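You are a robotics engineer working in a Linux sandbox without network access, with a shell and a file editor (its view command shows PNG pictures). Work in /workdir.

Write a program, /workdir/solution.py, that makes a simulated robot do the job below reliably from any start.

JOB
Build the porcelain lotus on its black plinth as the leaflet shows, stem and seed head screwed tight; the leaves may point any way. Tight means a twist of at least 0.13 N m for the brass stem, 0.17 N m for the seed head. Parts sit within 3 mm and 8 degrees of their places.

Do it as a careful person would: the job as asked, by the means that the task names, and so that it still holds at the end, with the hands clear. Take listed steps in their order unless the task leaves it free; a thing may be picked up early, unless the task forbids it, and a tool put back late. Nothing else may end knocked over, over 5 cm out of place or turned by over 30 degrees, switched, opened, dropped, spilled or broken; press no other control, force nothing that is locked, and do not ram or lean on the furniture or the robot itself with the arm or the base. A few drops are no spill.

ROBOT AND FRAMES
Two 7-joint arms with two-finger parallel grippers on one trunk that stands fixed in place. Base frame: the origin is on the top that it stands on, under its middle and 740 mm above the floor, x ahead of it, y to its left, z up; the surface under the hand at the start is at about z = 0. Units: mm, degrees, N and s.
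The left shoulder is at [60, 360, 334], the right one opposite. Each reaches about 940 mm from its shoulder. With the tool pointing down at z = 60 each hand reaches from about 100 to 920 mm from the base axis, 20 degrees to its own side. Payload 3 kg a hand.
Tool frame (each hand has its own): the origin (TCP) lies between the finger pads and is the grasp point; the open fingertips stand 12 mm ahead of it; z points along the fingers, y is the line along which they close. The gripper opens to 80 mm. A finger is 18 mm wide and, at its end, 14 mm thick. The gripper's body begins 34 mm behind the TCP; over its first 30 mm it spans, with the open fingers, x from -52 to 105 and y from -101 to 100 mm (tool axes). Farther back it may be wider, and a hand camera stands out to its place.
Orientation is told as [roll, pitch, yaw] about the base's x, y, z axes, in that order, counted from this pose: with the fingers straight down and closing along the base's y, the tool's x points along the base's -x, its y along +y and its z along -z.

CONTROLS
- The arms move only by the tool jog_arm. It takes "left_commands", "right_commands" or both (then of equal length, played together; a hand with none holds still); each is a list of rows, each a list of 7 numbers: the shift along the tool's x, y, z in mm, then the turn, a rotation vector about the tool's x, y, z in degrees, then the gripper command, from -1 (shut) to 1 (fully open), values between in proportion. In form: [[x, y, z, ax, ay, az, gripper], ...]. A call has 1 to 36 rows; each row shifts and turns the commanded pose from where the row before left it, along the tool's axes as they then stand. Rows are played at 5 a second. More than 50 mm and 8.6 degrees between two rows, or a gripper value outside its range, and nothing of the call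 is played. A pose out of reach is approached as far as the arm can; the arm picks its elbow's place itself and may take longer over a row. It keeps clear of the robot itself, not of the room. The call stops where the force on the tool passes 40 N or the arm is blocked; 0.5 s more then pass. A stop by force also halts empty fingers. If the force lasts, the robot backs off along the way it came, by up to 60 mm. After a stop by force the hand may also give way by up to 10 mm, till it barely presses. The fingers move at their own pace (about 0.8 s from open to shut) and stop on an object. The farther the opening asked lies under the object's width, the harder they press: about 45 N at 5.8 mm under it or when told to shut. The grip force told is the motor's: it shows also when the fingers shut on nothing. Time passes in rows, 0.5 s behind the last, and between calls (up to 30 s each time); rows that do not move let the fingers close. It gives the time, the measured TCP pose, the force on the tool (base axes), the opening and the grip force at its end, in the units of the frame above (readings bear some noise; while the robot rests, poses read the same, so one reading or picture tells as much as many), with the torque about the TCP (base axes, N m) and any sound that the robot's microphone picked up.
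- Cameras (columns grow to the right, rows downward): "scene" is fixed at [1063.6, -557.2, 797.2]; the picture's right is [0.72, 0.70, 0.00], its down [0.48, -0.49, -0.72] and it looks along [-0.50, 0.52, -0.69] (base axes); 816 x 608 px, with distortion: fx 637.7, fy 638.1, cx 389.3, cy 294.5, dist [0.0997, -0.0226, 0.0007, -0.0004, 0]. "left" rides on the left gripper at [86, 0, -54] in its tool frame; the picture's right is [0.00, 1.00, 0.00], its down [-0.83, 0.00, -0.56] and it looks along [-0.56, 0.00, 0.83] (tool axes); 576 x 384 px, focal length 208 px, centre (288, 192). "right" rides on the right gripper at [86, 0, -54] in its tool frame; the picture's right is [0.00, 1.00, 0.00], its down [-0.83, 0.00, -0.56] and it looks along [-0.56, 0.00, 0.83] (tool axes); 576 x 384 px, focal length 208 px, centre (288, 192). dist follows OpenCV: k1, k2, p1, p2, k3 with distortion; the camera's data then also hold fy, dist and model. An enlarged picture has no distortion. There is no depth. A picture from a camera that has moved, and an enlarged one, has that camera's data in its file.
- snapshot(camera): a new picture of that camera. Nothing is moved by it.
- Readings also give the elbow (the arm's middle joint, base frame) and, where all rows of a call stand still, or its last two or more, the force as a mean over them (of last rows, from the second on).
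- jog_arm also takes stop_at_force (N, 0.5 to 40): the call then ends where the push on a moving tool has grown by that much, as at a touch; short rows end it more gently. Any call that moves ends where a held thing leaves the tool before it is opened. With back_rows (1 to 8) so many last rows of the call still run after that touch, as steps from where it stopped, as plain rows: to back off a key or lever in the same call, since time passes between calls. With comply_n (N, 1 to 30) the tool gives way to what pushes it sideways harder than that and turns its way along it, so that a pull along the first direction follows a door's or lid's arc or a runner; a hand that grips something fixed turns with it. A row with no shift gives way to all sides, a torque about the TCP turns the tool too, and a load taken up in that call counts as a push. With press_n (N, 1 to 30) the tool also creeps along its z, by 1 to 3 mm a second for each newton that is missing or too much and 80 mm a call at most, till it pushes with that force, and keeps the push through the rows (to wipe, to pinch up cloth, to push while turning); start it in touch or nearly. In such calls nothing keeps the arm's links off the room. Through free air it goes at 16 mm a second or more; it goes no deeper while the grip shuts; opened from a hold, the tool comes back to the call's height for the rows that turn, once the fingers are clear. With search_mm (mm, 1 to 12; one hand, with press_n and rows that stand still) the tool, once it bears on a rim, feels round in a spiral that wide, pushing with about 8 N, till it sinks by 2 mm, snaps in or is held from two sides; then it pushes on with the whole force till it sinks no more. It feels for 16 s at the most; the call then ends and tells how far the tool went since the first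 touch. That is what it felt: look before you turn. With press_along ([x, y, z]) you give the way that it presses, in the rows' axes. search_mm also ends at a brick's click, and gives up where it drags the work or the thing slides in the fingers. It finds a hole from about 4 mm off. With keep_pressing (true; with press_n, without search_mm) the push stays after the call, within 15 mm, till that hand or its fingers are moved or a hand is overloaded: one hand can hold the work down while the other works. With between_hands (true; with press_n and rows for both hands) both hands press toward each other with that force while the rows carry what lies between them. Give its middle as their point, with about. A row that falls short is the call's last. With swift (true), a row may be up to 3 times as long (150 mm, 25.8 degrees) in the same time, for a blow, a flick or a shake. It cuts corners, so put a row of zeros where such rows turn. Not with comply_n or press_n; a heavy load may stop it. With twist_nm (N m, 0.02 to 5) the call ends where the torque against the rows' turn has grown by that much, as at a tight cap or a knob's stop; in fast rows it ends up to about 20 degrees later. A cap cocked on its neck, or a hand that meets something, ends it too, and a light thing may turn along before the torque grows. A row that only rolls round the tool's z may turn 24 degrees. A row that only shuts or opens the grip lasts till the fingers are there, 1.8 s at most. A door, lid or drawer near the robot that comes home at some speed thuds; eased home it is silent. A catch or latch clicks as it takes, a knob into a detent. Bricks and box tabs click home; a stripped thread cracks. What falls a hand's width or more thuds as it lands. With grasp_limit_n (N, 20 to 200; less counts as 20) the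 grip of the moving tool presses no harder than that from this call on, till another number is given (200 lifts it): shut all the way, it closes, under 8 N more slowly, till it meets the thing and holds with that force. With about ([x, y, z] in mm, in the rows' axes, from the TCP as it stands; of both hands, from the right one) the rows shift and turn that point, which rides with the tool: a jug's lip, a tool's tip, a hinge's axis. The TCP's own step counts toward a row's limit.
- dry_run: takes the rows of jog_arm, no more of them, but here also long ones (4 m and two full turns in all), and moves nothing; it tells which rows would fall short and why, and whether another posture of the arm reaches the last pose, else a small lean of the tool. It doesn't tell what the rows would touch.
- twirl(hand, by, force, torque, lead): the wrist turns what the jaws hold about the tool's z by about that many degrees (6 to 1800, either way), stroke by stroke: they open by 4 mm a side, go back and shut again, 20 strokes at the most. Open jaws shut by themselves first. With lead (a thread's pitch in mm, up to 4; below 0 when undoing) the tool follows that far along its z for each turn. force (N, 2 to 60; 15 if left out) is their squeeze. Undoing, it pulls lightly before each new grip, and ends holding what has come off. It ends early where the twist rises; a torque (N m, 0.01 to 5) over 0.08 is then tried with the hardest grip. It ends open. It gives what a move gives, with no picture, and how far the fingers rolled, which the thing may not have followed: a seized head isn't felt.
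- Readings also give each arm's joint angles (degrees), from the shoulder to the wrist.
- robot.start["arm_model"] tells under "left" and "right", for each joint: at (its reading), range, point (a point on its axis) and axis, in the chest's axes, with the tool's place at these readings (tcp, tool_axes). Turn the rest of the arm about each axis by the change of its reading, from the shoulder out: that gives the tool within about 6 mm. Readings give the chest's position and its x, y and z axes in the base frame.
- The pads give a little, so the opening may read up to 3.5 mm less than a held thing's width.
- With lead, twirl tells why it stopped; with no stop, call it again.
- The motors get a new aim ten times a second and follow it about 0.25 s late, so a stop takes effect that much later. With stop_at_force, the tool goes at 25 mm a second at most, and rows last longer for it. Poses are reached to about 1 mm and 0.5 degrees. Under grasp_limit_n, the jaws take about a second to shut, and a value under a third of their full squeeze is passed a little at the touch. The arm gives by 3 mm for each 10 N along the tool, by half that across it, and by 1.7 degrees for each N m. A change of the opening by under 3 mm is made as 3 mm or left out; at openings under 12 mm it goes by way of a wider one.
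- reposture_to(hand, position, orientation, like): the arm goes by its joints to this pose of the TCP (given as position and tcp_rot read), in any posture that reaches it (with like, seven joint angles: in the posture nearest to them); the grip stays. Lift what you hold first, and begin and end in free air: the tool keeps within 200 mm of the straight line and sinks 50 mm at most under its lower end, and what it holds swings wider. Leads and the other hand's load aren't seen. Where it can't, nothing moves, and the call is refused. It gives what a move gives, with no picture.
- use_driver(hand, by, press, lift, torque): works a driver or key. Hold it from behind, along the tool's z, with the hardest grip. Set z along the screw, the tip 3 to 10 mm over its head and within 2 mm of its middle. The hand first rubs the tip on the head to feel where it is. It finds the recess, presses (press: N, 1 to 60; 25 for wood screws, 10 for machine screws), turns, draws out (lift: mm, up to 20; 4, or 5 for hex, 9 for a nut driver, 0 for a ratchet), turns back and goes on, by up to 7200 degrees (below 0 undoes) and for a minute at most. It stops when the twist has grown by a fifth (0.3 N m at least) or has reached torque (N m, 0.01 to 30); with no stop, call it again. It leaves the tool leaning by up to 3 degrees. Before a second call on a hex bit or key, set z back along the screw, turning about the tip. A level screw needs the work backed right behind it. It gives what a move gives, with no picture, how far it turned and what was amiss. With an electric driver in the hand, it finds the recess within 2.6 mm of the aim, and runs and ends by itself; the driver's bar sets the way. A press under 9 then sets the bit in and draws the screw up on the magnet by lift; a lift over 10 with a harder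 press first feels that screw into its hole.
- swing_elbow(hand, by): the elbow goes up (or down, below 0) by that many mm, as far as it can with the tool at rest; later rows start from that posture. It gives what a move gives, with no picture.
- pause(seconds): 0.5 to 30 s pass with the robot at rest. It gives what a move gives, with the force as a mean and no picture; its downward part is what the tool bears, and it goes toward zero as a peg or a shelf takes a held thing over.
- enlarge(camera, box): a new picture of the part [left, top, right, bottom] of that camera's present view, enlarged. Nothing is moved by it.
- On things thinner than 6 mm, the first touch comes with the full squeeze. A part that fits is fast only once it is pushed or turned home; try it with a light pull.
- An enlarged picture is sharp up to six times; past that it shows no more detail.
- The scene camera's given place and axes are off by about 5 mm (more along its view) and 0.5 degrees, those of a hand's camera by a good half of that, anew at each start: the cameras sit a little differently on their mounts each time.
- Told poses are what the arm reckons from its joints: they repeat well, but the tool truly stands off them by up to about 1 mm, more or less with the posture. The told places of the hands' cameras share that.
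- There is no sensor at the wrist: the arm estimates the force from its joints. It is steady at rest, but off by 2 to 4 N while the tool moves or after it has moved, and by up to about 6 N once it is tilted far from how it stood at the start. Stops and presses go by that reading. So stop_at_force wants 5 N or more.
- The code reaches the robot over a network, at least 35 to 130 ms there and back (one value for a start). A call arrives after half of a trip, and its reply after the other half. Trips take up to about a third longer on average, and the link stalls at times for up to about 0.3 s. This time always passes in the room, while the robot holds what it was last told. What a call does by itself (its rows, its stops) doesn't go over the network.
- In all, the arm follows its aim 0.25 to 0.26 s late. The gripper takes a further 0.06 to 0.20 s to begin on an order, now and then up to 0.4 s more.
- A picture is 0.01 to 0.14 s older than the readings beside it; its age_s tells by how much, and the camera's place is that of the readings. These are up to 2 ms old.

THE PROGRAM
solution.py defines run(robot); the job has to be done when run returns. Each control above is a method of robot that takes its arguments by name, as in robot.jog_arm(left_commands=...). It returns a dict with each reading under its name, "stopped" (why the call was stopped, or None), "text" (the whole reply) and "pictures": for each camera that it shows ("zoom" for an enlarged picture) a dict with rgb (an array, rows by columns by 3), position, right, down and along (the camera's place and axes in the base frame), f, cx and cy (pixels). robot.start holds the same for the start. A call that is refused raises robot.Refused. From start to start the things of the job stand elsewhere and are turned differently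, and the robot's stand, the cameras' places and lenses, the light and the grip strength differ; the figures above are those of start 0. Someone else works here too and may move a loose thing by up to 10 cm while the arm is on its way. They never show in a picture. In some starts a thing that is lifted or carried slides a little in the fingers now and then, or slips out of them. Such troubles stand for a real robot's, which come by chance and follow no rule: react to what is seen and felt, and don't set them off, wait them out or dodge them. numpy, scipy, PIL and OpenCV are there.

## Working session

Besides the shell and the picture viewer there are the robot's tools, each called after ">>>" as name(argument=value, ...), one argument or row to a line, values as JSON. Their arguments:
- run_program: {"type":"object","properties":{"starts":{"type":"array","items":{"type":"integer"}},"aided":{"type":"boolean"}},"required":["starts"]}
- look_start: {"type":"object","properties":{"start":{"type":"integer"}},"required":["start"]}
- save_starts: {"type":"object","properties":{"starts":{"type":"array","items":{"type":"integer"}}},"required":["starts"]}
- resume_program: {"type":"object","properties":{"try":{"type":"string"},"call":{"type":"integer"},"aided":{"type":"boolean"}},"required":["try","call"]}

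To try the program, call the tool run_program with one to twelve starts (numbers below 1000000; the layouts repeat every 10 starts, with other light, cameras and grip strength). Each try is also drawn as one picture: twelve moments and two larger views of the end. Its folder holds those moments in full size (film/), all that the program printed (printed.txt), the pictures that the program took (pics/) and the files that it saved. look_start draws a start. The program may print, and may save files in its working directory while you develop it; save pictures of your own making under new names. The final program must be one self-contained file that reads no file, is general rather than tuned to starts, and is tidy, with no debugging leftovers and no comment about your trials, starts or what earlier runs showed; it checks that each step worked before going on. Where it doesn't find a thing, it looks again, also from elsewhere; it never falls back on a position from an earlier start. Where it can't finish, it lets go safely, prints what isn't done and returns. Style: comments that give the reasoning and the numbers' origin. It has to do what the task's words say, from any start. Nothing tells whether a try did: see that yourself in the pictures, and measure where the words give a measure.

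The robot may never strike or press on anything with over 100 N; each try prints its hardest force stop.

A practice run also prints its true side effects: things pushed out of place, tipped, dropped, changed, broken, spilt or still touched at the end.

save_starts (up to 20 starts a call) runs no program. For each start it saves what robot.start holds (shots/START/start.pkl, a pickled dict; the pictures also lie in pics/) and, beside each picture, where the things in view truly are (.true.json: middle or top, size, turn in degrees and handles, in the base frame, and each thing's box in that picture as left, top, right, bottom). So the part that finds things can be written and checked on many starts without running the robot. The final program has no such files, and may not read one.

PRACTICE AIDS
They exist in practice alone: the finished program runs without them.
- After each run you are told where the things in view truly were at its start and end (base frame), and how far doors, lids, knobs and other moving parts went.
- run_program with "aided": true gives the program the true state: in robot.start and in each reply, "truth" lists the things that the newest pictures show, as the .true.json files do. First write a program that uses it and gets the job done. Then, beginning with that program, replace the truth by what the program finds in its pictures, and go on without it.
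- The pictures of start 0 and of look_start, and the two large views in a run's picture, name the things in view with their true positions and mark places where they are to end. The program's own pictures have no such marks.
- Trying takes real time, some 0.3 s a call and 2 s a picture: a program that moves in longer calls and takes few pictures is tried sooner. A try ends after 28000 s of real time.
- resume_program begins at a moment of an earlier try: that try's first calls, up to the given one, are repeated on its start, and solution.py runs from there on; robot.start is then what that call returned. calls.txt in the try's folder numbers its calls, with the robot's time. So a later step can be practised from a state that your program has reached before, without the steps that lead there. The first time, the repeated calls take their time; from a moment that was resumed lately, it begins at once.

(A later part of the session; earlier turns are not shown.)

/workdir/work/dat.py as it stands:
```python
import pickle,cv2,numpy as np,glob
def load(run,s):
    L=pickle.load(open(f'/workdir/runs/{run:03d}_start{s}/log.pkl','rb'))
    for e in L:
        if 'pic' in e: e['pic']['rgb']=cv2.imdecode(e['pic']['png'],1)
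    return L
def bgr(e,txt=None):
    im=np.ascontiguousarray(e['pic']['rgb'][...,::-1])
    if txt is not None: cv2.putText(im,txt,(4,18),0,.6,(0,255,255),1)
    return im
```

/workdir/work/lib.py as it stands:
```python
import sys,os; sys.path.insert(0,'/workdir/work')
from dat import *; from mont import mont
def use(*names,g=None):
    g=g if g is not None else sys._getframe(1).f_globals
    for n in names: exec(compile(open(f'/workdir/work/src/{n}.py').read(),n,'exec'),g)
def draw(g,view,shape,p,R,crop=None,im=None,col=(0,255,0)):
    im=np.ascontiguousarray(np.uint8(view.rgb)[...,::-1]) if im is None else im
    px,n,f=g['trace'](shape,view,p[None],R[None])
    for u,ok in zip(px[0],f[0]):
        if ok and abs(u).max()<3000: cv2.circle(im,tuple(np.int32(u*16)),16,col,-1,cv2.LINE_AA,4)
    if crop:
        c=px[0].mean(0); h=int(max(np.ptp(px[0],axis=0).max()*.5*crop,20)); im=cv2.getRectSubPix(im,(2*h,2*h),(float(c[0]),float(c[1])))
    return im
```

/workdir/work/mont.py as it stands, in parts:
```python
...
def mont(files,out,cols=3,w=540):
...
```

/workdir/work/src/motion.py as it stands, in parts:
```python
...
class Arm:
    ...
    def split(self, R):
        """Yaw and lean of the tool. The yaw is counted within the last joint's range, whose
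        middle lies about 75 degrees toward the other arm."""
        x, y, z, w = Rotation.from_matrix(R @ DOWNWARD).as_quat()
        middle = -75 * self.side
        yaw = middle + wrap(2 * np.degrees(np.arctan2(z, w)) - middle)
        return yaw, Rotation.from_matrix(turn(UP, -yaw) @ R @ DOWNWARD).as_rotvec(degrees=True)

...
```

```bash
cd /workdir/runs; cut -c1-230 015_start30/log.txt | head -90; echo; cut -c1-230 015_start33/log.txt | head -50
```

```text
[   1.4] mount right [ 0.6   0.51 -3.5  -0.    0.   -0.27]
[   3.0] mount left [-1.03 -0.21  1.38  0.    0.   -0.06]
[   3.0] == 0 stem elbows [[164.0, -357.1, 644.0], [161.9, 354.9, 643.8]]
[   3.0]   #4 find_plinth 0.78 plinth [471.07  -8.32   0.  ] ax [ 0.   0.  57.3] yaw 0.1 TRUE [470.0, -10.0, 21.0] yaw 90.0 tilt 0
[   7.2]   #6 recognise stem at [ 406.   -241.31   20.  ] 0.62 stem [ 400.92 -235.57   10.  ] ax [-0.  -0.  57.3] yaw 0.0 TRUE [400.0, -236.0, 101.0] yaw 179.0 tilt 0
[   7.2]   grasp right [ 400.92 -235.57  165.  ] (np.float64(0.0), array([ 0., -0.,  0.]))
[   9.0]   #7 pick_up 0.67 stem [ 401.69 -235.58   10.  ] ax [-0.  -0.  57.3] yaw 0.0 TRUE [400.0, -236.0, 101.0] yaw 179.0 tilt 0
[  17.3]     picked stem [  0.52   0.27 154.8 ] ax [  0.   -0.1 -57.3] yaw 179.7 w 8.0 44.1
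[  19.9]   #8 look_in_hand 0.63 stem [529.37  -8.01 104.65] ax [ 1.41 -0.36 57.28] yaw -0.2 TRUE [530.0, -9.0, 192.0] yaw 178.0 tilt 0
[  19.9]     held stem [  2.17   0.14 151.72] ax [ -1.25  -0.09 -57.28] yaw 50.7 w 8.0
[  21.7]   #9 post [469.56  -9.02   0.  ] plinth [471.07  -8.32   0.  ]
[  22.8]   #10 look_in_hand 0.58 stem [470.2  -10.34  54.03] ax [ 1.41  0.25 57.28] yaw -0.2 TRUE [471.0, -11.0, 141.0] yaw 178.0 tilt 0
[  22.8]     held stem [  2.41   0.16 151.28] ax [ -1.55  -0.11 -57.28] yaw 49.9 w 8.0
[  26.5]    jog thread right stopped in row 1 (right hand): the force on the tool changed by as much as was asked; the commanded pose now lies on the row's line, as far along as the tool got [] [468.9, -9.4, 190.3] [2.7, 0.0, -1.2
[  27.5]   #11 look_in_hand 0.64 stem [467.63  -7.33  46.75] ax [ 0.35 -0.01 57.3 ] yaw 1.2 TRUE [466.0, -8.0, 137.0] yaw 178.0 tilt 1
[  27.5]     held stem [  3.52   0.12 154.16] ax [ -2.23  -0.11 -57.25] yaw 33.4 w 8.0
[  31.1]    jog thread right stopped in row 1 (right hand): the force on the tool changed by as much as was asked; the commanded pose now lies on the row's line, as far along as the tool got [] [467.2, -8.9, 195.6] [-0.7, -0.1, 1.
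[  31.9]   #12 look_in_hand 0.64 stem [469.76  -9.66  49.46] ax [-0.69  0.09 57.29] yaw 1.6 TRUE [467.0, -10.0, 139.0] yaw 179.0 tilt 2
[  31.9]     held stem [  3.77   0.02 153.65] ax [ -1.82  -0.08 -57.27] yaw 63.6 w 8.0
[  34.7]    jog thread right stopped in row 1 (right hand): the force on the tool changed by as much as was asked; the commanded pose now lies on the row's line, as far along as the tool got [] [470.4, -8.4, 195.8] [0.7, 1.7, 0.3]
[  35.5]   #13 look_in_hand 0.65 stem [469.26  -9.25  48.61] ax [ 0.11  0.09 57.3 ] yaw 1.1 TRUE [468.0, -10.0, 138.0] yaw 178.0 tilt 1
[  35.5]     held stem [  4.06  -0.01 153.51] ax [ -1.88  -0.07 -57.27] yaw 59.5 w 8.0
[  39.0]    jog thread right stopped in row 1 (right hand): the force on the tool changed by as much as was asked; the commanded pose now lies on the row's line, as far along as the tool got [] [469.9, -7.7, 195.6] [1.5, 0.3, -0.1
[  39.8]   #14 look_in_hand 0.63 stem [468.13  -7.46  50.88] ax [ 0.31 -0.23 57.3 ] yaw 1.1 TRUE [468.0, -8.0, 138.0] yaw 178.0 tilt 1
[  39.8]     held stem [  5.3   -0.11 151.17] ax [ -2.43  -0.02 -57.26] yaw 39.5 w 8.0
[  43.2]    jog thread right stopped in row 1 (right hand): the force on the tool changed by as much as was asked; the commanded pose now lies on the row's line, as far along as the tool got [] [467.0, -7.3, 195.3] [2.8, 1.1, 1.0]
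[  44.0]   #15 look_in_hand 0.66 stem [468.46  -8.29  46.99] ax [ 0.15 -0.19 57.31] yaw 1.6 TRUE [467.0, -9.0, 137.0] yaw 178.0 tilt 1
[  44.0]     held stem [  4.64  -0.21 153.4 ] ax [ -2.21   0.   -57.27] yaw 44.4 w 8.0
[  47.8]    jog thread right stopped in row 1 (right hand): the force on the tool changed by as much as was asked; the commanded pose now lies on the row's line, as far along as the tool got [] [467.2, -8.2, 189.6] [2.7, -0.9, -0.
[  47.8]   threaded base [468.18  -7.84  36.14] lowest 35.0 tcp [467.2  -8.2 189.6] (np.float64(1.903665605511918), array([ 0.2, -2.1, -0. ])) [2.7, -0.9, -0.2]
[  52.9]   hold left [515.   33.5  42.2] [1.5, 2.6, 12.8]
[  54.9]     turn right 52 T [0.04, 0.15, -0.12] F [1.3, -3.4, 0.3] 43.8 8.0 [467.5  -9.  189.4]
[  59.7]     turn right -270 T [0.29, -0.1, 0.11] F [-0.5, -0.6, -0.9] 0.0 19.9 [468.1  -7.6 189.9]
[  66.3]     turn right 270 T [-0.07, 0.15, 0.05] F [-3.9, 4.0, 2.5] 35.5 8.0 [468.   -6.7 189.4]
[  71.1]     turn right -270 T [-0.24, 0.09, -0.03] F [0.3, 2.0, 0.0] 0.0 19.9 [469.9  -8.7 188.5]
[  77.0]     turn right 270 T [-0.01, -0.14, -0.03] F [-4.8, 3.0, 0.8] 34.9 8.0 [467.8  -8.  188.2]
[  81.5]     turn right -270 T [-0.08, 0.02, 0.04] F [0.2, 0.6, -2.1] 0.1 19.9 [469.1  -9.2 187.6]
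[  86.6]     turn right 270 T [-0.25, 0.01, -0.02] F [-5.1, 4.8, 0.8] 35.2 8.0 [468.5  -8.  187.7]
[  91.4]     turn right -271 T [0.06, 0.1, -0.04] F [0.3, 0.3, 0.0] 0.1 19.9 [469.5  -9.  187.2]
[  96.5]     turn right 270 T [-0.16, -0.13, -0.02] F [-6.0, 4.5, 3.0] 35.3 8.0 [468.2  -7.5 186.7]
[ 101.3]     turn right -271 T [-0.08, -0.03, 0.01] F [2.0, 0.5, 0.7] 0.0 19.9 [469.7  -9.  185.7]
[ 106.4]     turn right 270 T [-0.08, 0.35, 0.06] F [-1.1, 2.4, 2.5] 35.5 8.0 [467.8  -7.5 186.1]
[ 111.2]     turn right -271 T [0.19, 0.04, 0.08] F [1.9, -0.9, 0.5] 0.0 19.9 [470.   -9.7 184.5]
[ 116.5]     turn right 69 T [-0.05, -0.13, 0.14] F [1.1, -3.7, -0.4] 21.4 8.0 [470.7 -10.9 185.1]
[ 133.5]     turn right 24 T [0.51, -0.27, 0.49] F [-2.7, 0.5, -4.1] 20.8 22.8 [466.9 -14.8  45.3]
[ 141.0]     turn right 24 T [0.52, -0.23, 0.54] F [-1.3, -0.7, -5.6] 21.3 23.1 [466.8 -15.5  45.1]
[ 155.4]   #17 inspect 0.66 stem [467.94  -8.55  32.12] ax [ 0.   0.  57.3] yaw 0.0 TRUE [468.0, -9.0, 121.0] yaw -176.0 tilt 0
[ 155.4] == 1 bead elbows [[237.0, -274.8, 595.0], [168.1, 355.0, 642.1]]
[ 158.3]   #20 find_plinth 0.76 plinth [469.06  -7.38   0.  ] ax [ 0.   0.  57.3] yaw 0.4 TRUE [468.0, -9.0, 21.0] yaw 90.0 tilt 0
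[ 162.4]   #22 recognise bead at [ 496.   -225.43   20.  ] 0.75 bead [ 496.57 -227.22   10.  ] ax [-0.  -0.  57.3] yaw -0.0 TRUE [495.0, -228.0, 19.0] yaw 89.0 tilt 0
[ 162.4]   grasp right [ 496.57 -227.22   27.5 ] (np.float64(-29.999999999990763), array([ 0., 40.,  0.]))
[ 165.4]   #23 pick_up 0.66 bead [ 495.76 -227.82   10.  ] ax [-0.  -0.  57.3] yaw -0.0 TRUE [495.0, -228.0, 19.0] yaw 89.0 tilt 0
[ 173.5]     picked bead [-10.94   0.05  13.27] ax [ 36.6   -0.15 -44.08] yaw 29.8 w 17.1 44.6
[ 175.1]   #24 look_in_hand 0.70 bead [520.2  -37.39 240.07] ax [-0.23 -0.37 57.3 ] yaw -1.4 TRUE [520.0, -38.0, 247.0] yaw 87.0 tilt 0
[ 175.1]     held bead [-10.     0.04  11.34] ax [ 36.94  -0.36 -43.8 ] yaw 29.3 w 17.1
[ 176.0]   #25 post [467.78  -8.19   0.  ] plinth [469.06  -7.38   0.  ]
[ 177.1]   #26 look_in_hand 0.66 bead [467.94  -8.05 222.21] ax [-0.49 -0.02 57.3 ] yaw -1.4 TRUE [468.0, -8.0, 229.0] yaw 87.0 tilt 0
[ 177.1]     held bead [-10.01   0.03  11.4 ] ax [ 36.84  -0.33 -43.89] yaw 29.4 w 17.1
[ 180.4]    jog thread right stopped in row 1 (right hand): the force on the tool changed by as much as was asked; the commanded pose now lies on the row's line, as far along as the tool got [] [467.5, -8.0, 213.6] [2.2, 0.2, -2.6
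[ 180.4]   threaded base [467.72  -8.25 198.43] lowest 104.1 tcp [467.5  -8.  213.6] (np.float64(-32.38102297412945), array([-0.5, 40.1,  0. ])) [2.2, 0.2, -2.6]
[ 186.2]   #28 inspect 0.49 bead [469.81  -6.32  40.8 ] ax [ 0.   0.  57.3] yaw 0.0 TRUE [468.0, -9.0, 55.0] yaw 85.0 tilt 0
[ 186.2] SETBACK in inspect the bead is not in its place
[ 189.7] == 1 bead elbows [[166.0, -359.8, 643.0], [168.1, 355.0, 642.1]]
[ 189.7]   #31 find_plinth 0.75 plinth [468.99  -6.92   0.  ] ax [ 0.   0.  57.3] yaw 0.4 TRUE [468.0, -9.0, 21.0] yaw 90.0 tilt 0
[ 193.8]   #33 recognise bead at [ 490.  -412.5   20. ] 0.72 bead [ 489.44 -413.12   10.  ] ax [-0.   0.  57.3] yaw 0.0 TRUE [488.0, -414.0, 19.0] yaw -119.0 tilt 0
[ 193.8]   grasp right [ 489.44 -413.12   27.5 ] (np.float64(-49.99999999999321), array([ 0., 40.,  0.]))
[ 197.4]   #34 pick_up 0.66 bead [ 488.58 -413.9    10.  ] ax [-0.   0.  57.3] yaw 0.0 TRUE [488.0, -414.0, 19.0] yaw -119.0 tilt 0
[ 207.2]     picked bead [-11.28   0.05  13.25] ax [ 36.68  -0.15 -44.02] yaw 49.7 w 17.1 44.1
[ 210.3]   #35 look_in_hand 0.68 bead [520.92 -39.57 240.6 ] ax [-1.07 -0.43 57.28] yaw 18.2 TRUE [521.0, -40.0, 247.0] yaw -101.0 tilt 0
[ 210.3]     held bead [-10.38   0.15  11.24] ax [ 37.03  -0.7  -43.71] yaw 48.3 w 17.1
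[ 211.2]   #36 post [467.9  -8.6   0. ] plinth [468.99  -6.92   0.  ]
[ 212.3]   #37 look_in_hand 0.67 bead [468.23  -8.15 222.89] ax [-0.62 -0.35 57.29] yaw 18.4 TRUE [468.0, -9.0, 230.0] yaw -100.0 tilt 0
[ 212.3]     held bead [-10.58   0.16  11.41] ax [ 36.85  -0.76 -43.87] yaw 48.1 w 17.1
[ 217.2]    jog thread right stopped in row 1 (right hand): the force on the tool changed by as much as was asked; the commanded pose now lies on the row's line, as far along as the tool got [] [467.5, -8.2, 213.8] [3.2, 1.9, -3.7
[ 217.2]   threaded base [468.16  -8.54 198.25] lowest 103.7 tcp [467.5  -8.2 213.8] (np.float64(-31.917519586788075), array([-0.42, 40.1 , -0.  ])) [3.2, 1.9, -3.7]
[ 223.4]   #39 inspect 0.58 bead [468.75  -8.54  64.98] ax [ 0.   0.  57.3] yaw 0.0 TRUE [468.0, -10.0, 73.0] yaw -105.0 tilt 0
[ 223.4] SETBACK in inspect the bead is not in its place
[ 226.2] == 1 bead elbows [[165.0, -359.9, 643.0], [168.1, 355.0, 642.1]]
[ 226.2]   #42 find_plinth 0.75 plinth [469.05  -7.34   0.  ] ax [ 0.   0.  57.3] yaw 0.4 TRUE [468.0, -9.0, 21.0] yaw 90.0 tilt 0
[ 229.5]   #44 recognise bead at [ 616.  -290.2   20. ] 0.00 None TRUE [699.0, -288.0, 9.0] yaw -77.0 tilt 0
[ 232.2]   #46 recognise bead at [ 698.  -286.2   20. ] 0.72 bead [ 700.22 -287.29    0.  ] ax [-0.  -0.  57.3] yaw -0.0 TRUE [699.0, -288.0, 9.0] yaw -77.0 tilt 0
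[ 232.2]   grasp right [ 700.22 -287.29   17.5 ] (np.float64(-9.99999999999774), array([ 0., 40.,  0.]))
[ 233.7]    jog pick_up right None [] [727.3, -318.5, 259.5] [1.4, 0.0, -0.5] 31.8
[ 233.7] SETBACK in pick_up the right hand did not get through: None
[ 235.6] == 1 bead elbows [[167.1, -360.0, 643.0], [168.1, 355.0, 642.1]]
[ 235.6]   #49 find_plinth 0.76 plinth [468.92  -7.08   0.  ] ax [ 0.   0.  57.3] yaw 0.4 TRUE [468.0, -9.0, 21.0] yaw 90.0 tilt 0
[ 238.8]   #51 recognise bead at [ 516.  -292.5   20. ] 0.00 None TRUE [699.0, -288.0, 9.0] yaw -77.0 tilt 0
[ 241.7]   #53 recognise bead at [ 614.  -290.5   20. ] 0.00 None TRUE [699.0, -288.0, 9.0] yaw -77.0 tilt 0
[ 244.4]   #55 recognise bead at [ 698.  -286.5   20. ] 0.73 bead [ 700.26 -286.75    0.  ] ax [-0.   0.  57.3] yaw -0.0 TRUE [699.0, -288.0, 9.0] yaw -77.0 tilt 0
[ 244.4]   grasp right [ 700.26 -286.75   17.5 ] (np.float64(9.99999999999585), array([-0., 40., -0.]))

[   1.2] mount right [ 0.49 -1.62 -5.81  0.   -0.   -0.14]
[   3.0] mount left [ 0.74 -0.55 -3.86 -0.    0.   -0.2 ]
[   3.0] == 0 stem elbows [[163.9, -353.9, 644.0], [164.0, 357.9, 644.0]]
[   3.0]   #4 find_plinth 0.77 plinth [467.27  -6.22   0.  ] ax [ 0.   0.  57.3] yaw -0.4 TRUE [470.0, -10.0, 21.0] yaw 90.0 tilt 0
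[   7.5]   #6 recognise stem at [ 400.   -234.68   20.  ] 0.52 stem [ 392.86 -230.14   10.  ] ax [ 0.  -0.  57.3] yaw -0.0 TRUE [395.0, -230.0, 101.0] yaw 180.0 tilt 0
[   7.5]   grasp right [ 392.86 -230.14  165.  ] (np.float64(0.0), array([0., 0., 0.]))
[   9.6]   #7 pick_up 0.62 stem [ 395.86 -229.95   10.  ] ax [ 0.  -0.  57.3] yaw -0.0 TRUE [395.0, -230.0, 101.0] yaw 180.0 tilt 0
[  16.9]     picked stem [  0.58   0.   155.1 ] ax [ -0.2  -0.  -57.3] yaw 0.0 w 8.0 28.0
[  18.7]   #8 look_in_hand 0.62 stem [523.93  -7.47 101.63] ax [ 2.24  0.22 57.25] yaw 0.1 TRUE [527.0, -7.0, 189.0] yaw 180.0 tilt 0
[  18.7]     held stem [  4.16  -0.12 151.92] ax [ -2.12   0.03 -57.26] yaw 6.4 w 8.0
[  20.0]   #9 post [467.99  -9.54   0.  ] plinth [467.27  -6.22   0.  ]
[  21.2]   #10 look_in_hand 0.67 stem [470.2  -10.33  50.71] ax [ 1.53  0.31 57.28] yaw -0.0 TRUE [472.0, -10.0, 141.0] yaw 180.0 tilt 0
[  21.2]     held stem [  3.09  -0.16 154.34] ax [ -1.83   0.04 -57.27] yaw 22.3 w 8.0
[  25.4]    jog thread right stopped in row 1 (right hand): the force on the tool changed by as much as was asked; the commanded pose now lies on the row's line, as far along as the tool got [] [466.5, -9.9, 190.8] [2.5, 1.1, -1.7
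[  25.4]   threaded base [469.33  -9.71  36.46] lowest 35.0 tcp [466.5  -9.9 190.8] (np.float64(1.5019200985780117), array([ 0.1, -2.2, -0. ])) [2.5, 1.1, -1.7]
[  31.3]   hold left [511.2  37.3  46.5] [2.0, -0.6, 5.2]
[  33.4]     turn right 52 T [-0.17, -0.16, 0.01] F [0.4, -1.0, -1.5] 27.9 8.0 [466.6 -10.4 190.3]
[  37.5]     turn right -270 T [-0.08, -0.04, -0.06] F [-0.5, 0.0, 1.3] 0.0 19.9 [466.7  -8.3 190.8]
[  42.9]     turn right 270 T [-0.24, -0.24, 0.02] F [-4.9, -2.9, 3.4] 22.4 8.0 [466.5  -9.8 189.1]
[  47.8]     turn right -270 T [0.05, -0.14, -0.05] F [-1.2, -0.4, 1.1] 0.1 19.9 [467.7  -9.7 189. ]
[  54.6]     turn right 270 T [0.01, -0.13, -0.09] F [-4.7, 2.0, 3.4] 22.0 8.0 [467.1  -8.2 189. ]
[  59.9]     turn right -271 T [-0.03, -0.16, 0.01] F [-0.3, 0.5, 1.1] 0.1 19.9 [469.4  -9.2 188.5]
[  66.8]     turn right 270 T [-0.19, -0.18, -0.07] F [-4.2, 2.6, 3.6] 23.0 8.0 [466.   -7.8 187.1]
[  71.8]     turn right -270 T [0.01, -0.02, 0.04] F [0.0, 0.0, 0.7] 0.0 19.9 [467.6  -9.6 187. ]
[  78.8]     turn right 270 T [-0.17, -0.17, 0.06] F [-4.7, 3.8, 0.5] 22.9 8.0 [465.3  -8.3 186.5]
[  84.1]     turn right -270 T [0.15, -0.23, -0.02] F [-0.5, -1.2, -0.2] 0.0 19.9 [467.5  -9.5 186.4]
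[  89.3]     turn right 270 T [-0.19, -0.13, -0.01] F [-6.0, 1.2, 4.4] 22.1 8.0 [466.9  -8.9 185.7]
[  94.2]     turn right -271 T [0.07, -0.24, 0.05] F [-1.2, -0.6, 2.0] 0.1 19.9 [467.7  -9.  185. ]
[  98.7]     turn right 69 T [0.08, -0.19, 0.08] F [-3.7, -2.5, 0.1] 22.2 8.0 [467.  -10.4 184.8]
[ 114.3]     turn right 24 T [-0.07, -0.27, 0.06] F [-4.8, 2.0, 1.3] 19.9 23.1 [465.5 -13.5  45.7]
[ 120.7]     turn right 24 T [0.02, -0.11, -0.04] F [-7.1, -1.9, 0.9] 21.5 23.1 [465.2 -16.3  45.7]
[ 127.6] SETBACK in screw the left hand did not get through: None
[ 137.3] == 0 stem elbows [[164.8, -361.1, 643.0], [164.2, 358.0, 644.0]]
[ 137.3]   #13 find_plinth 0.74 plinth [462.52  -3.3    0.  ] ax [ 0.   0.  57.3] yaw 82.3 TRUE [466.0, -7.0, 21.0] yaw 83.0 tilt 0
[ 141.8]   #15 recognise stem at [464.     2.21  20.  ] 0.46 stem [463.47  -7.47  30.  ] ax [ 0.   0.  57.3] yaw -0.0 TRUE [466.0, -7.0, 121.0] yaw 180.0 tilt 0
[ 141.8]   grasp right [463.47  -7.47 185.  ] (np.float64(20.0), array([0., 0., 0.]))
[ 143.9]   #16 pick_up 0.61 stem [466.7   -6.59  30.  ] ax [ 0.   0.  57.3] yaw -0.0 TRUE [466.0, -7.0, 121.0] yaw 180.0 tilt 0
[ 153.0]     picked stem [  0.57  -0.27 154.9 ] ax [ -0.4    0.1  -57.29] yaw -48.2 w 8.0 28.0
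[ 154.2]   #17 look_in_hand 0.62 stem [517.4   -3.89 102.11] ax [ 4.02  0.42 57.15] yaw -19.6 TRUE [522.0, -3.0, 190.0] yaw 160.0 tilt 1
[ 154.2]     held stem [  4.37   0.12 152.42] ax [ -3.54  -0.1  -57.18] yaw -17.8 w 8.0
[ 155.4]   #18 post None plinth [462.52  -3.3    0.  ]
[ 162.9]   #20 look_in_hand 0.65 stem [511.76  -3.18  99.36] ax [ 5.73  0.33 57.01] yaw -17.5 TRUE [519.0, -3.0, 189.0] yaw 162.0 tilt 3
[ 162.9]     held stem [  2.28   0.91 154.76] ax [ -2.3   -0.38 -57.25] yaw 6.6 w 8.0
[ 164.9]   #21 post None plinth [462.52  -3.3    0.  ]
[ 174.8]   #23 look_in_hand 0.67 stem [515.64  -1.4  100.12] ax [ 3.8  -0.03 57.17] yaw -18.2 TRUE [520.0, -2.0, 190.0] yaw 161.0 tilt 1
[ 174.8]     held stem [ -0.13   0.9  155.  ] ax [ -1.38  -0.37 -57.28] yaw 28.8 w 8.0
[ 176.2]   #24 post None plinth [462.52  -3.3    0.  ]
[ 186.6]   #26 look_in_hand 0.66 stem [519.09  -2.52 100.81] ax [ 2.46 -0.34 57.24] yaw -19.1 TRUE [522.0, -3.0, 191.0] yaw 160.0 tilt 1
[ 186.6]     held stem [ -0.68   0.75 154.84] ax [ -0.78  -0.3  -57.29] yaw 51.2 w 8.0
[ 187.8]   #27 post None plinth [462.52  -3.3    0.  ]
```

View /workdir/runs/015_start33/film.png

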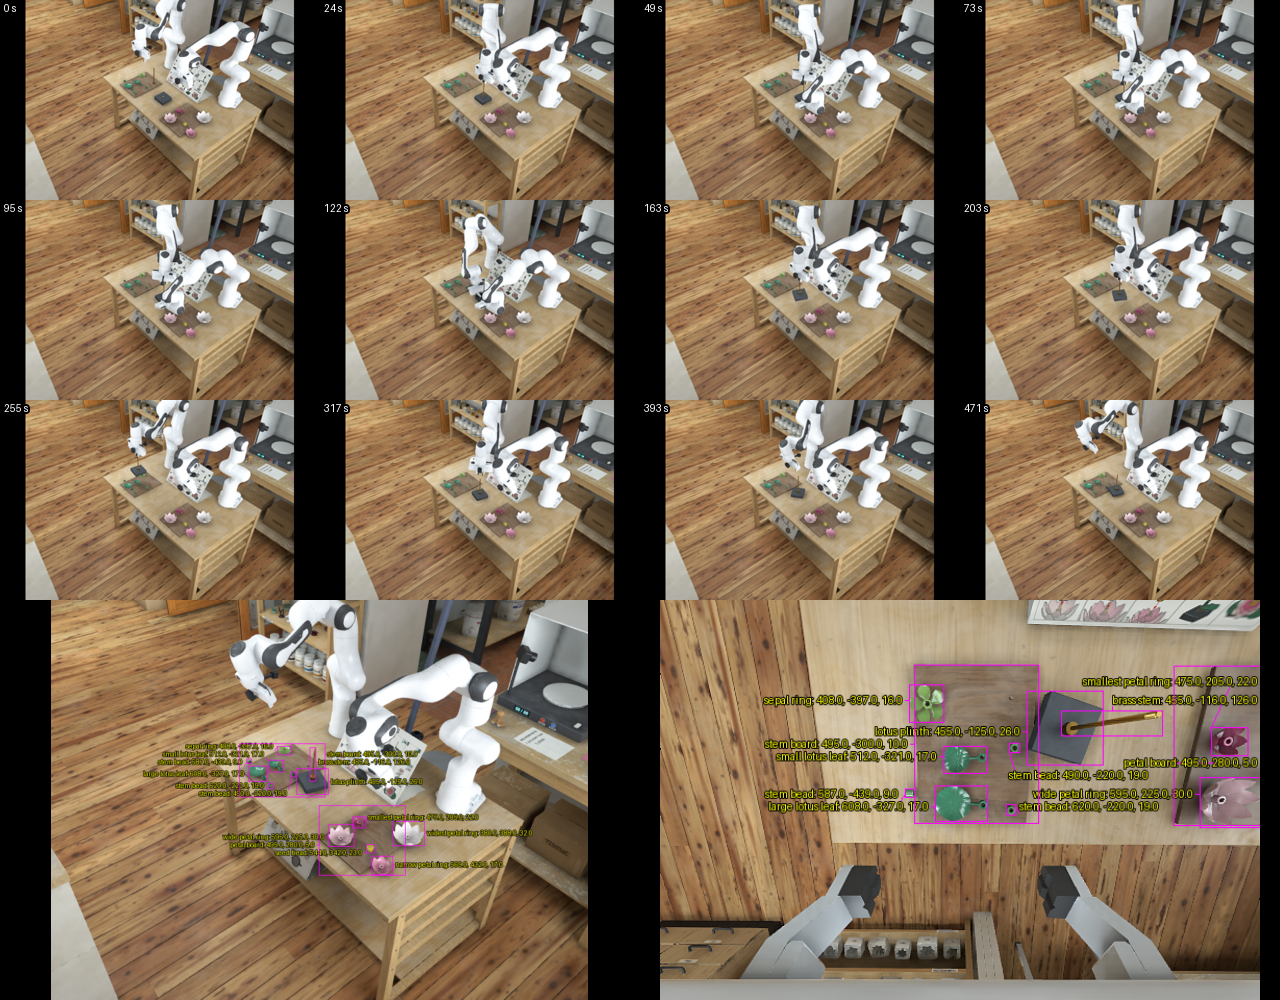

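```bash
cd /workdir/work; cat >> dat.py <<'E'
def pics(run,s):
    P=[e for e in pickle.load(open(f'/workdir/runs/{run:03d}_start{s}/log.pkl','rb')) if e['tag']=='pic']
    for e in P: e['pic']['rgb']=cv2.imdecode(e['pic']['png'],1)
    return P
def jogs(run,s): return [e for e in pickle.load(open(f'/workdir/runs/{run:03d}_start{s}/log.pkl','rb')) if e['tag']=='jog']
E
cat > show.py <<'E'
from lib import *
run,s=int(sys.argv[1]),int(sys.argv[2]); P=pics(run,s); ns=[int(a) for a in sys.argv[3:]]
mont([bgr(P[n],f"{n} {P[n]['ctx'].split('/')[-1]}") for n in ns],'a.png',min(len(ns),4) if len(ns)!=6 else 3,400 if len(ns)>6 else 480)
E
python3 show.py 15 30 2 10 16 17 23 24 25 26 27 28 38 39; grep -rh -i "dry\|short" ../runs/*/printed.txt | cut -c1-400 | head -5; python3 - <<'E'
from dat import *
J=jogs(15,30); print(J[-3]['r']['text'])
for j in J:
    if 233<j['clock']<234: print(j['r']['text'])
E
```

```text
clock: 256.7
left_position: [561.4, 329.8, 385.6]
left_tcp_rot: [-0.1, 22.3, -0.2]
left_force: [0.6, -0.1, -1.6]
left_ft_torque: [0.08, 0.08, 0.0]
left_width: 80.1
left_grasp_force: 0.1
left_joint angles: [0.9, 4.6, 2.1, 102.1, 1.0, 95.5, 2.8]
left_elbow: [168.0, 355.0, 642.1]
right_position: [709.8, -358.3, 266.0]
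right_tcp_rot: [0.1, 19.7, 0.0]
right_force: [1.0, 1.1, 0.6]
right_ft_torque: [-0.1, 0.17, -0.13]
right_width: 79.8
right_grasp_force: 0.0
right_joint angles: [-7.1, 35.2, 10.0, 75.5, -4.9, 89.5, 3.1]
right_elbow: [308.0, -375.9, 546.0]
right joints allow a turn about the tool's z of: [120.0, -230.0]
chest position: [-0.3, 0.0, 333.9]
chest axes: [[1.0, 0.0, 0.0], [0.0, 1.0, 0.0], [0.0, 0.0, 1.0]]
clock: 233.7
left_position: [561.3, 330.1, 385.6]
left_tcp_rot: [-0.1, 22.3, -0.2]
left_force: [0.3, -0.3, -0.3]
left_ft_torque: [0.07, -0.1, -0.01]
left_width: 80.1
left_grasp_force: 0.0
left_joint angles: [0.9, 4.6, 2.1, 102.2, 1.0, 95.5, 2.8]
left_elbow: [167.0, 355.0, 642.0]
right_position: [727.3, -318.5, 259.5]
right_tcp_rot: [0.2, 31.6, -5.8]
right_force: [1.4, 0.0, -0.5]
right_ft_torque: [-0.03, 0.13, 0.01]
right_width: 31.8
right_grasp_force: 0.0
right_joint angles: [-3.1, 57.9, 13.0, 37.9, -4.6, 116.0, 11.9]
right_elbow: [370.8, -358.0, 434.0]
right hand out of reach, approached as far as the arm can: row 2 (row 2: the arm is stretched; short by 4.0 mm and 1.0 degrees)
right joints allow a turn about the tool's z of: [110.0, -230.0]
chest position: [-0.3, 0.0, 333.9]
chest axes: [[1.0, 0.0, 0.0], [0.0, 1.0, 0.0], [0.0, 0.0, 1.0]]
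```

View /workdir/work/a.png

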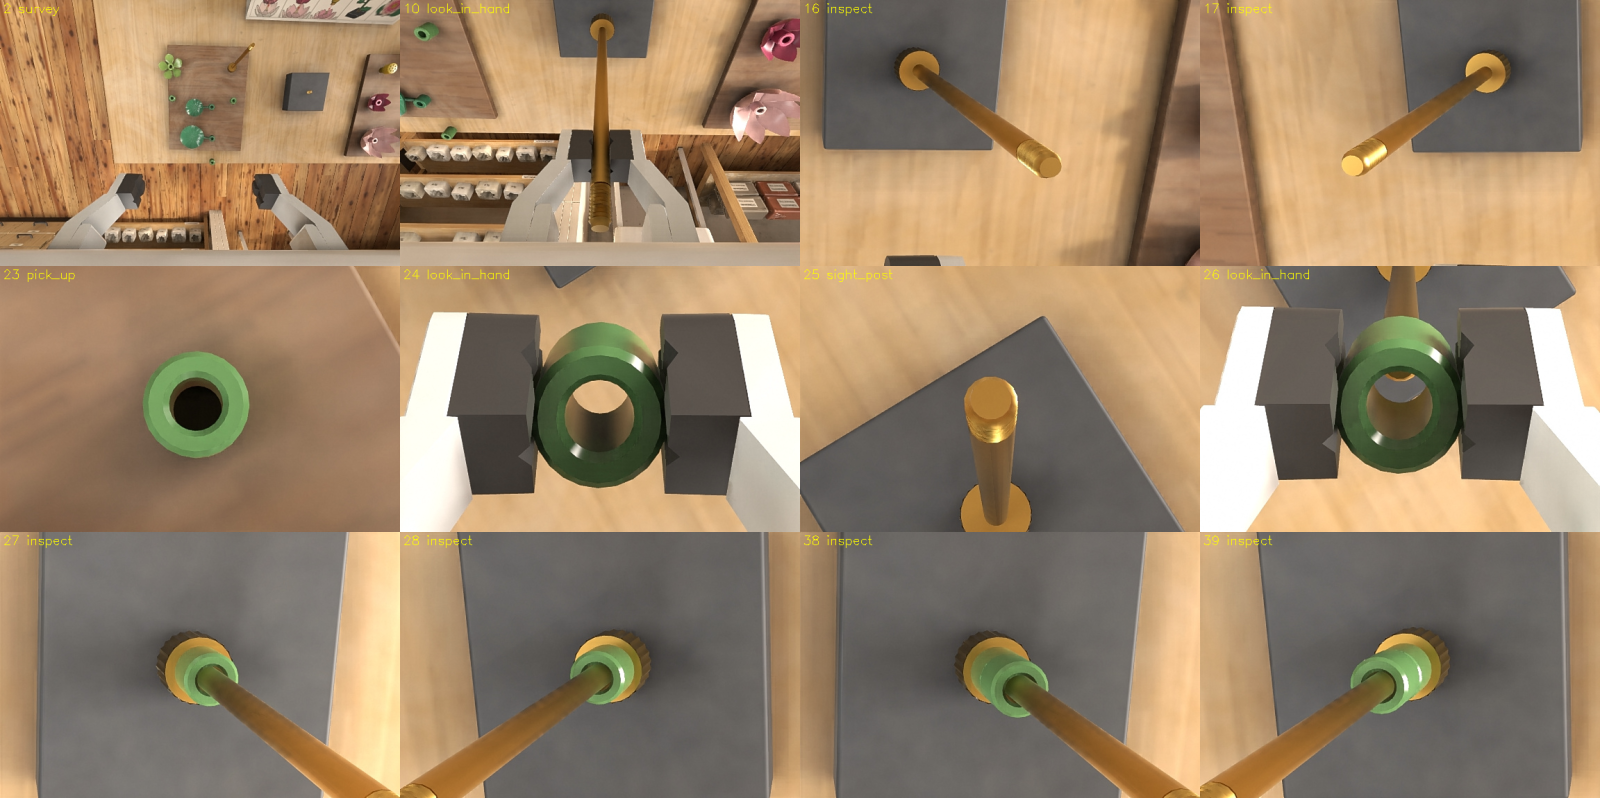

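```bash
cd /workdir/work; python3 - <<'E'
from dat import *
for s in (30,33):
    J=jogs(15,s); print(s)
    on=False
    for j in J:
        r=j['r']
        if j['ctx']=='hold_plinth': on=True
        if on and (j['ctx'] in('hold_plinth','swivel','roll') and (j['ctx']!='roll' or j['rows'][0][5]>0) or j['hand']=='left'): print(j['ctx'],j['hand'],r['clock'],r['left_position'],r['left_force'],r['right_ft_torque'][2],r['stopped'],[l for l in r['text'].split('\n') if ':' not in l or 'press' in l])
        if on and j['hand']=='left' and j['ctx']=='screw': break
E
```

```text
30
hold_plinth left 51.8 [514.0, 34.8, 51.9] [1.2, 2.5, -0.9] -0.04 None []
hold_plinth left 52.9 [515.0, 33.5, 42.2] [1.5, 2.6, 12.8] -0.02 None ['left_still pressing with: 15']
swivel right 54.9 [515.0, 33.9, 42.2] [1.9, 2.3, 14.0] -0.12 None ['left_still pressing with: 15']
roll right 66.3 [516.0, 33.6, 42.3] [1.3, 2.8, 15.8] 0.05 None ['left_still pressing with: 15']
roll right 77.0 [515.9, 33.6, 42.2] [1.4, 2.9, 14.8] -0.03 None ['left_still pressing with: 15']
roll right 86.6 [516.0, 33.5, 42.3] [1.8, 2.9, 14.6] -0.02 None ['left_still pressing with: 15']
roll right 96.5 [516.0, 33.5, 42.3] [1.5, 2.9, 14.9] -0.02 None ['left_still pressing with: 15']
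roll right 106.4 [515.9, 33.5, 42.3] [1.6, 3.0, 14.9] 0.06 None ['left_still pressing with: 15']
roll right 116.5 [515.9, 33.6, 42.3] [1.4, 3.2, 15.2] 0.14 None ['left_still pressing with: 15']
swivel right 133.5 [515.8, 33.6, 42.1] [0.4, 3.3, 15.6] 0.49 None ['left_still pressing with: 15']
swivel right 141.0 [515.8, 33.6, 42.1] [0.3, 3.3, 15.7] 0.54 None ['left_still pressing with: 15']
screw left 148.0 [512.5, 136.0, 194.4] [1.7, 2.7, -2.0] 0.25 None []
33
hold_plinth left 30.1 [511.5, 37.4, 52.8] [2.0, -0.5, 4.4] 0.0 None []
hold_plinth left 31.3 [511.2, 37.3, 46.5] [2.0, -0.6, 5.2] 0.0 None ['left_still pressing with: 15']
swivel right 33.4 [512.1, 37.2, 43.0] [1.6, -0.9, 14.1] 0.01 None ['left_still pressing with: 15']
roll right 42.9 [512.0, 37.1, 42.9] [2.2, -0.7, 16.5] 0.02 None ['left_still pressing with: 15']
roll right 54.6 [512.0, 37.4, 43.1] [2.1, -0.7, 15.0] -0.09 None ['left_still pressing with: 15']
roll right 66.8 [512.0, 37.4, 43.0] [1.9, -0.7, 14.8] -0.07 None ['left_still pressing with: 15']
roll right 78.8 [512.1, 37.0, 43.0] [1.6, -0.6, 13.4] 0.06 None ['left_still pressing with: 15']
roll right 89.3 [512.2, 36.3, 43.0] [2.2, -1.0, 15.3] -0.01 None ['left_still pressing with: 15']
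roll right 98.7 [512.1, 36.3, 42.8] [1.8, -0.8, 14.9] 0.08 None ['left_still pressing with: 15']
swivel right 114.3 [512.3, 37.1, 42.8] [1.3, -1.2, 15.9] 0.06 None ['left_still pressing with: 15']
swivel right 120.7 [512.2, 37.1, 42.8] [1.1, -1.1, 15.8] -0.04 None ['left_still pressing with: 15']
screw left 127.6 [510.4, 134.9, 192.1] [0.8, -0.4, 2.2] -0.05 None []
```

```bash
cd /workdir/work; python3 - <<'E'
from dat import *
for s in (30,33):
    J=jogs(15,s); print(s)
    for j in J:
        r=j['r']
        if j['ctx']=='tighten_foot' or (j['ctx']=='swivel' and r['clock']>100): print(j['ctx'],len(j['rows']),r['clock'],r['right_position'],r['right_tcp_rot'],r['right_force'],r['right_ft_torque'],r['right_width'])
E
for s in 20 21 23 24 25 26 27 29; do echo $s; grep -E "^grip|^[3-6] |^foot" ../runs/014_start$s/printed.txt | sed -E "s/.*(T [-0-9.]+ [-0-9.]+ [0-9.]+).*'rel', ([-0-9.]+), 'plinth', (\[[^]]*\], [-0-9.]+).*/\1 rel \2 \3/; s/(foot|grip) ([0-9.]+ [0-9.]+) .*'rel', ([-0-9.]+), 'plinth', (\[[^]]*\], [-0-9.]+).*/\1 \2 rel \3 \4/" | tr '\n' '|' | sed 's/\.0//g'; echo; done
```

```text
30
tighten_foot 36 127.5 [480.3, -60.1, 46.2] [0.2, 67.8, -77.7] [0.4, 1.0, -3.9] [0.19, 0.03, 0.24] 36.0
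tighten_foot 2 128.5 [471.1, -15.9, 45.0] [-0.8, 68.1, -78.8] [0.3, 1.5, -4.3] [0.3, -0.06, 0.32] 36.0
tighten_foot 1 129.2 [470.1, -15.1, 46.7] [0.1, 67.7, -78.0] [0.5, 0.4, -3.3] [0.2, -0.07, 0.27] 36.0
tighten_foot 1 130.0 [470.8, -16.0, 45.5] [0.6, 68.3, -77.5] [1.4, 2.9, -3.4] [0.14, -0.1, 0.33] 36.0
tighten_foot 1 131.6 [469.8, -15.8, 45.5] [0.1, 68.4, -77.7] [-4.0, -1.3, -2.1] [0.05, 0.05, 0.41] 23.4
swivel 4 133.5 [466.9, -14.8, 45.3] [0.1, 68.3, -101.8] [-2.7, 0.5, -4.1] [0.51, -0.27, 0.49] 22.8
tighten_foot 1 134.9 [467.0, -14.8, 45.4] [0.2, 68.3, -101.7] [3.0, -0.2, -4.3] [0.51, -0.27, 0.31] 36.0
tighten_foot 3 136.2 [472.1, -15.7, 46.4] [0.0, 67.7, -77.9] [0.5, 2.3, -3.7] [0.23, 0.18, 0.32] 36.0
tighten_foot 1 137.0 [471.6, -14.9, 46.2] [0.5, 68.4, -77.5] [2.3, 0.5, -3.7] [0.22, 0.28, 0.44] 36.0
tighten_foot 1 137.7 [470.7, -15.7, 45.8] [0.0, 67.8, -78.0] [3.1, 1.6, -2.9] [0.13, 0.29, 0.47] 36.0
tighten_foot 1 139.1 [469.8, -15.5, 45.7] [0.0, 67.7, -78.2] [0.3, -0.9, -2.2] [0.05, 0.18, 0.43] 23.4
swivel 4 141.0 [466.8, -15.5, 45.1] [-0.6, 67.4, -102.8] [-1.3, -0.7, -5.6] [0.52, -0.23, 0.54] 23.1
tighten_foot 1 142.8 [466.9, -15.6, 45.3] [-0.5, 67.4, -102.7] [2.9, -0.9, -5.8] [0.52, -0.22, 0.4] 36.0
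tighten_foot 11 146.3 [497.1, -134.3, 254.5] [0.4, 68.4, -77.7] [-0.6, 3.4, -4.1] [0.12, 0.05, 0.17] 36.0
33
tighten_foot 36 109.0 [478.8, -60.1, 45.8] [-0.2, 68.4, -77.9] [1.2, -0.1, 0.6] [-0.1, -0.13, 0.01] 36.0
tighten_foot 2 110.1 [469.3, -16.9, 45.4] [0.5, 67.7, -77.5] [2.9, -1.2, 1.4] [-0.09, -0.33, 0.18] 36.0
tighten_foot 1 110.9 [469.0, -16.2, 46.5] [-0.4, 67.9, -78.5] [1.3, -2.1, -0.1] [0.03, -0.29, -0.02] 36.0
tighten_foot 1 111.7 [469.3, -16.0, 46.0] [-0.4, 67.8, -78.5] [0.3, -2.2, 3.1] [-0.15, -0.28, -0.01] 36.0
tighten_foot 1 112.9 [467.8, -15.8, 45.9] [-0.6, 68.0, -78.3] [-2.7, -4.4, 2.1] [-0.03, -0.35, 0.14] 23.4
swivel 4 114.3 [465.5, -13.5, 45.7] [0.2, 68.1, -101.6] [-4.8, 2.0, 1.3] [-0.07, -0.27, 0.06] 23.1
tighten_foot 1 116.0 [465.5, -13.5, 45.8] [0.3, 68.1, -101.5] [-0.3, 0.6, 1.5] [-0.08, -0.25, -0.04] 36.0
tighten_foot 3 117.2 [470.4, -17.0, 45.6] [-1.1, 67.9, -79.1] [0.5, 1.1, 1.0] [-0.2, -0.21, 0.07] 36.0
tighten_foot 1 118.1 [469.2, -15.7, 46.0] [0.2, 68.3, -78.0] [1.3, -0.6, 1.8] [-0.18, -0.24, 0.12] 36.0
tighten_foot 1 119.3 [468.5, -15.5, 46.4] [0.7, 68.0, -77.4] [-3.9, -0.8, 3.3] [-0.27, -0.3, -0.02] 23.4
swivel 4 120.7 [465.2, -16.3, 45.7] [0.2, 67.9, -101.9] [-7.1, -1.9, 0.9] [0.02, -0.11, -0.04] 23.1
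tighten_foot 1 122.2 [465.4, -16.4, 45.8] [-0.1, 67.9, -102.0] [-0.3, 0.5, 1.3] [-0.15, -0.21, -0.09] 36.0
tighten_foot 10 125.0 [494.7, -134.0, 255.5] [0.9, 68.1, -77.2] [0.6, 1.0, 0.1] [-0.09, -0.2, -0.07] 36.0
20
grip 8.1 36.9 rel 89 [470, -10, 21], 90|T 0.15 06 28.2 rel 39 [470, -10, 20], 90|T 02 05 28.3 rel 129 [470, -10, 20], 90|T 0.22 -04 29.6 rel 94 [469, -10, 21], 89|T -04 07 29 rel 92 [468, -9, 21], 87|foot 23.5 23.8 rel 88 [468, -10, 21], 87|foot 23.5 21.3 rel 88 [468, -11, 20], 86|
21
grip 8 33.8 rel 90 [470, -10, 21], 90|T 0.11 07 27.3 rel 41 [470, -10, 20], 90|T 06 -03 27.4 rel 132 [470, -10, 20], 90|T 02 03 20.1 rel 101 [470, -10, 20], 90|T 0.19 0.19 20.1 rel 99 [470, -10, 20], 90|foot 23 17.9 rel 95 [470, -10, 20], 90|foot 23 18 rel 95 [470, -10, 20], 90|
23
grip 8.1 37.1 rel 90 [470, -10, 21], 90|T -02 02 29.3 rel 40 [470, -10, 20], 90|T 06 -02 29.7 rel 130 [470, -10, 20], 90|T 06 07 29.5 rel 96 [469, -10, 20], 89|T 04 0.23 28.9 rel 92 [469, -10, 21], 88|foot 23.4 22.6 rel 90 [469, -10, 20], 88|foot 23.4 20 rel 90 [469, -10, 20], 88|
24
grip 7.9 41.1 rel 90 [470, -10, 21], 90|T 0.14 -01 32.7 rel 41 [468, -10, 21], 89|T 07 -02 29.7 rel 131 [468, -10, 21], 89|T 08 01 31.9 rel 96 [466, -9, 21], 87|T 04 0.31 29.3 rel 94 [465, -8, 22], 85|foot 23.4 23.3 rel 90 [465, -8, 21], 84|foot 23.8 24.8 rel 90 [464, -9, 21], 83|
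25
grip 8 36.2 rel 90 [470, -10, 21], 90|T 0.14 0 28.6 rel 39 [470, -10, 21], 90|T 04 -05 28.4 rel 129 [470, -10, 21], 90|T 04 -07 28.2 rel 98 [469, -10, 21], 89|T -01 -06 26.9 rel 95 [468, -9, 21], 88|foot 23.4 20.9 rel 90 [468, -9, 21], 88|foot 23.4 19.7 rel 91 [468, -9, 21], 87|
26
grip 8.2 27.3 rel 90 [470, 40, 21], 90|T -09 -0.1 21.4 rel 42 [470, 40, 20], 90|T -05 -0.1 21.7 rel 132 [470, 40, 20], 90|T -0.16 -0.14 21.9 rel 99 [469, 41, 20], 89|T -03 -0.11 22 rel 97 [469, 40, 21], 89|foot 23.1 22.9 rel 95 [469, 41, 20], 89|foot 23.5 23.8 rel 90 [469, 40, 20], 89|
27
grip 8 22.2 rel 90 [470, -10, 21], 90|T 03 0.14 21.7 rel 50 [469, -10, 21], 89|T 06 0.15 22.1 rel 140 [469, -10, 21], 89|T -06 0.24 21.8 rel 50 [469, -9, 21], 88|T 0.11 09 21.8 rel 47 [468, -8, 21], 88|foot 23.5 22 rel 45 [468, -8, 21], 88|foot 23.5 22 rel 44 [468, -8, 21], 88|
29
grip 7.9 35.9 rel 90 [470, -10, 21], 90|T -07 01 27.5 rel 41 [470, -10, 20], 90|T -0.1 -01 27.8 rel 132 [470, -10, 20], 90|T -01 05 21.2 rel 97 [470, -10, 20], 90|T -07 0.2 27.8 rel 94 [469, -10, 20], 90|foot 22.9 19.1 rel 94 [469, -10, 20], 90|foot 22.9 19.1 rel 94 [469, -10, 20], 90|
```

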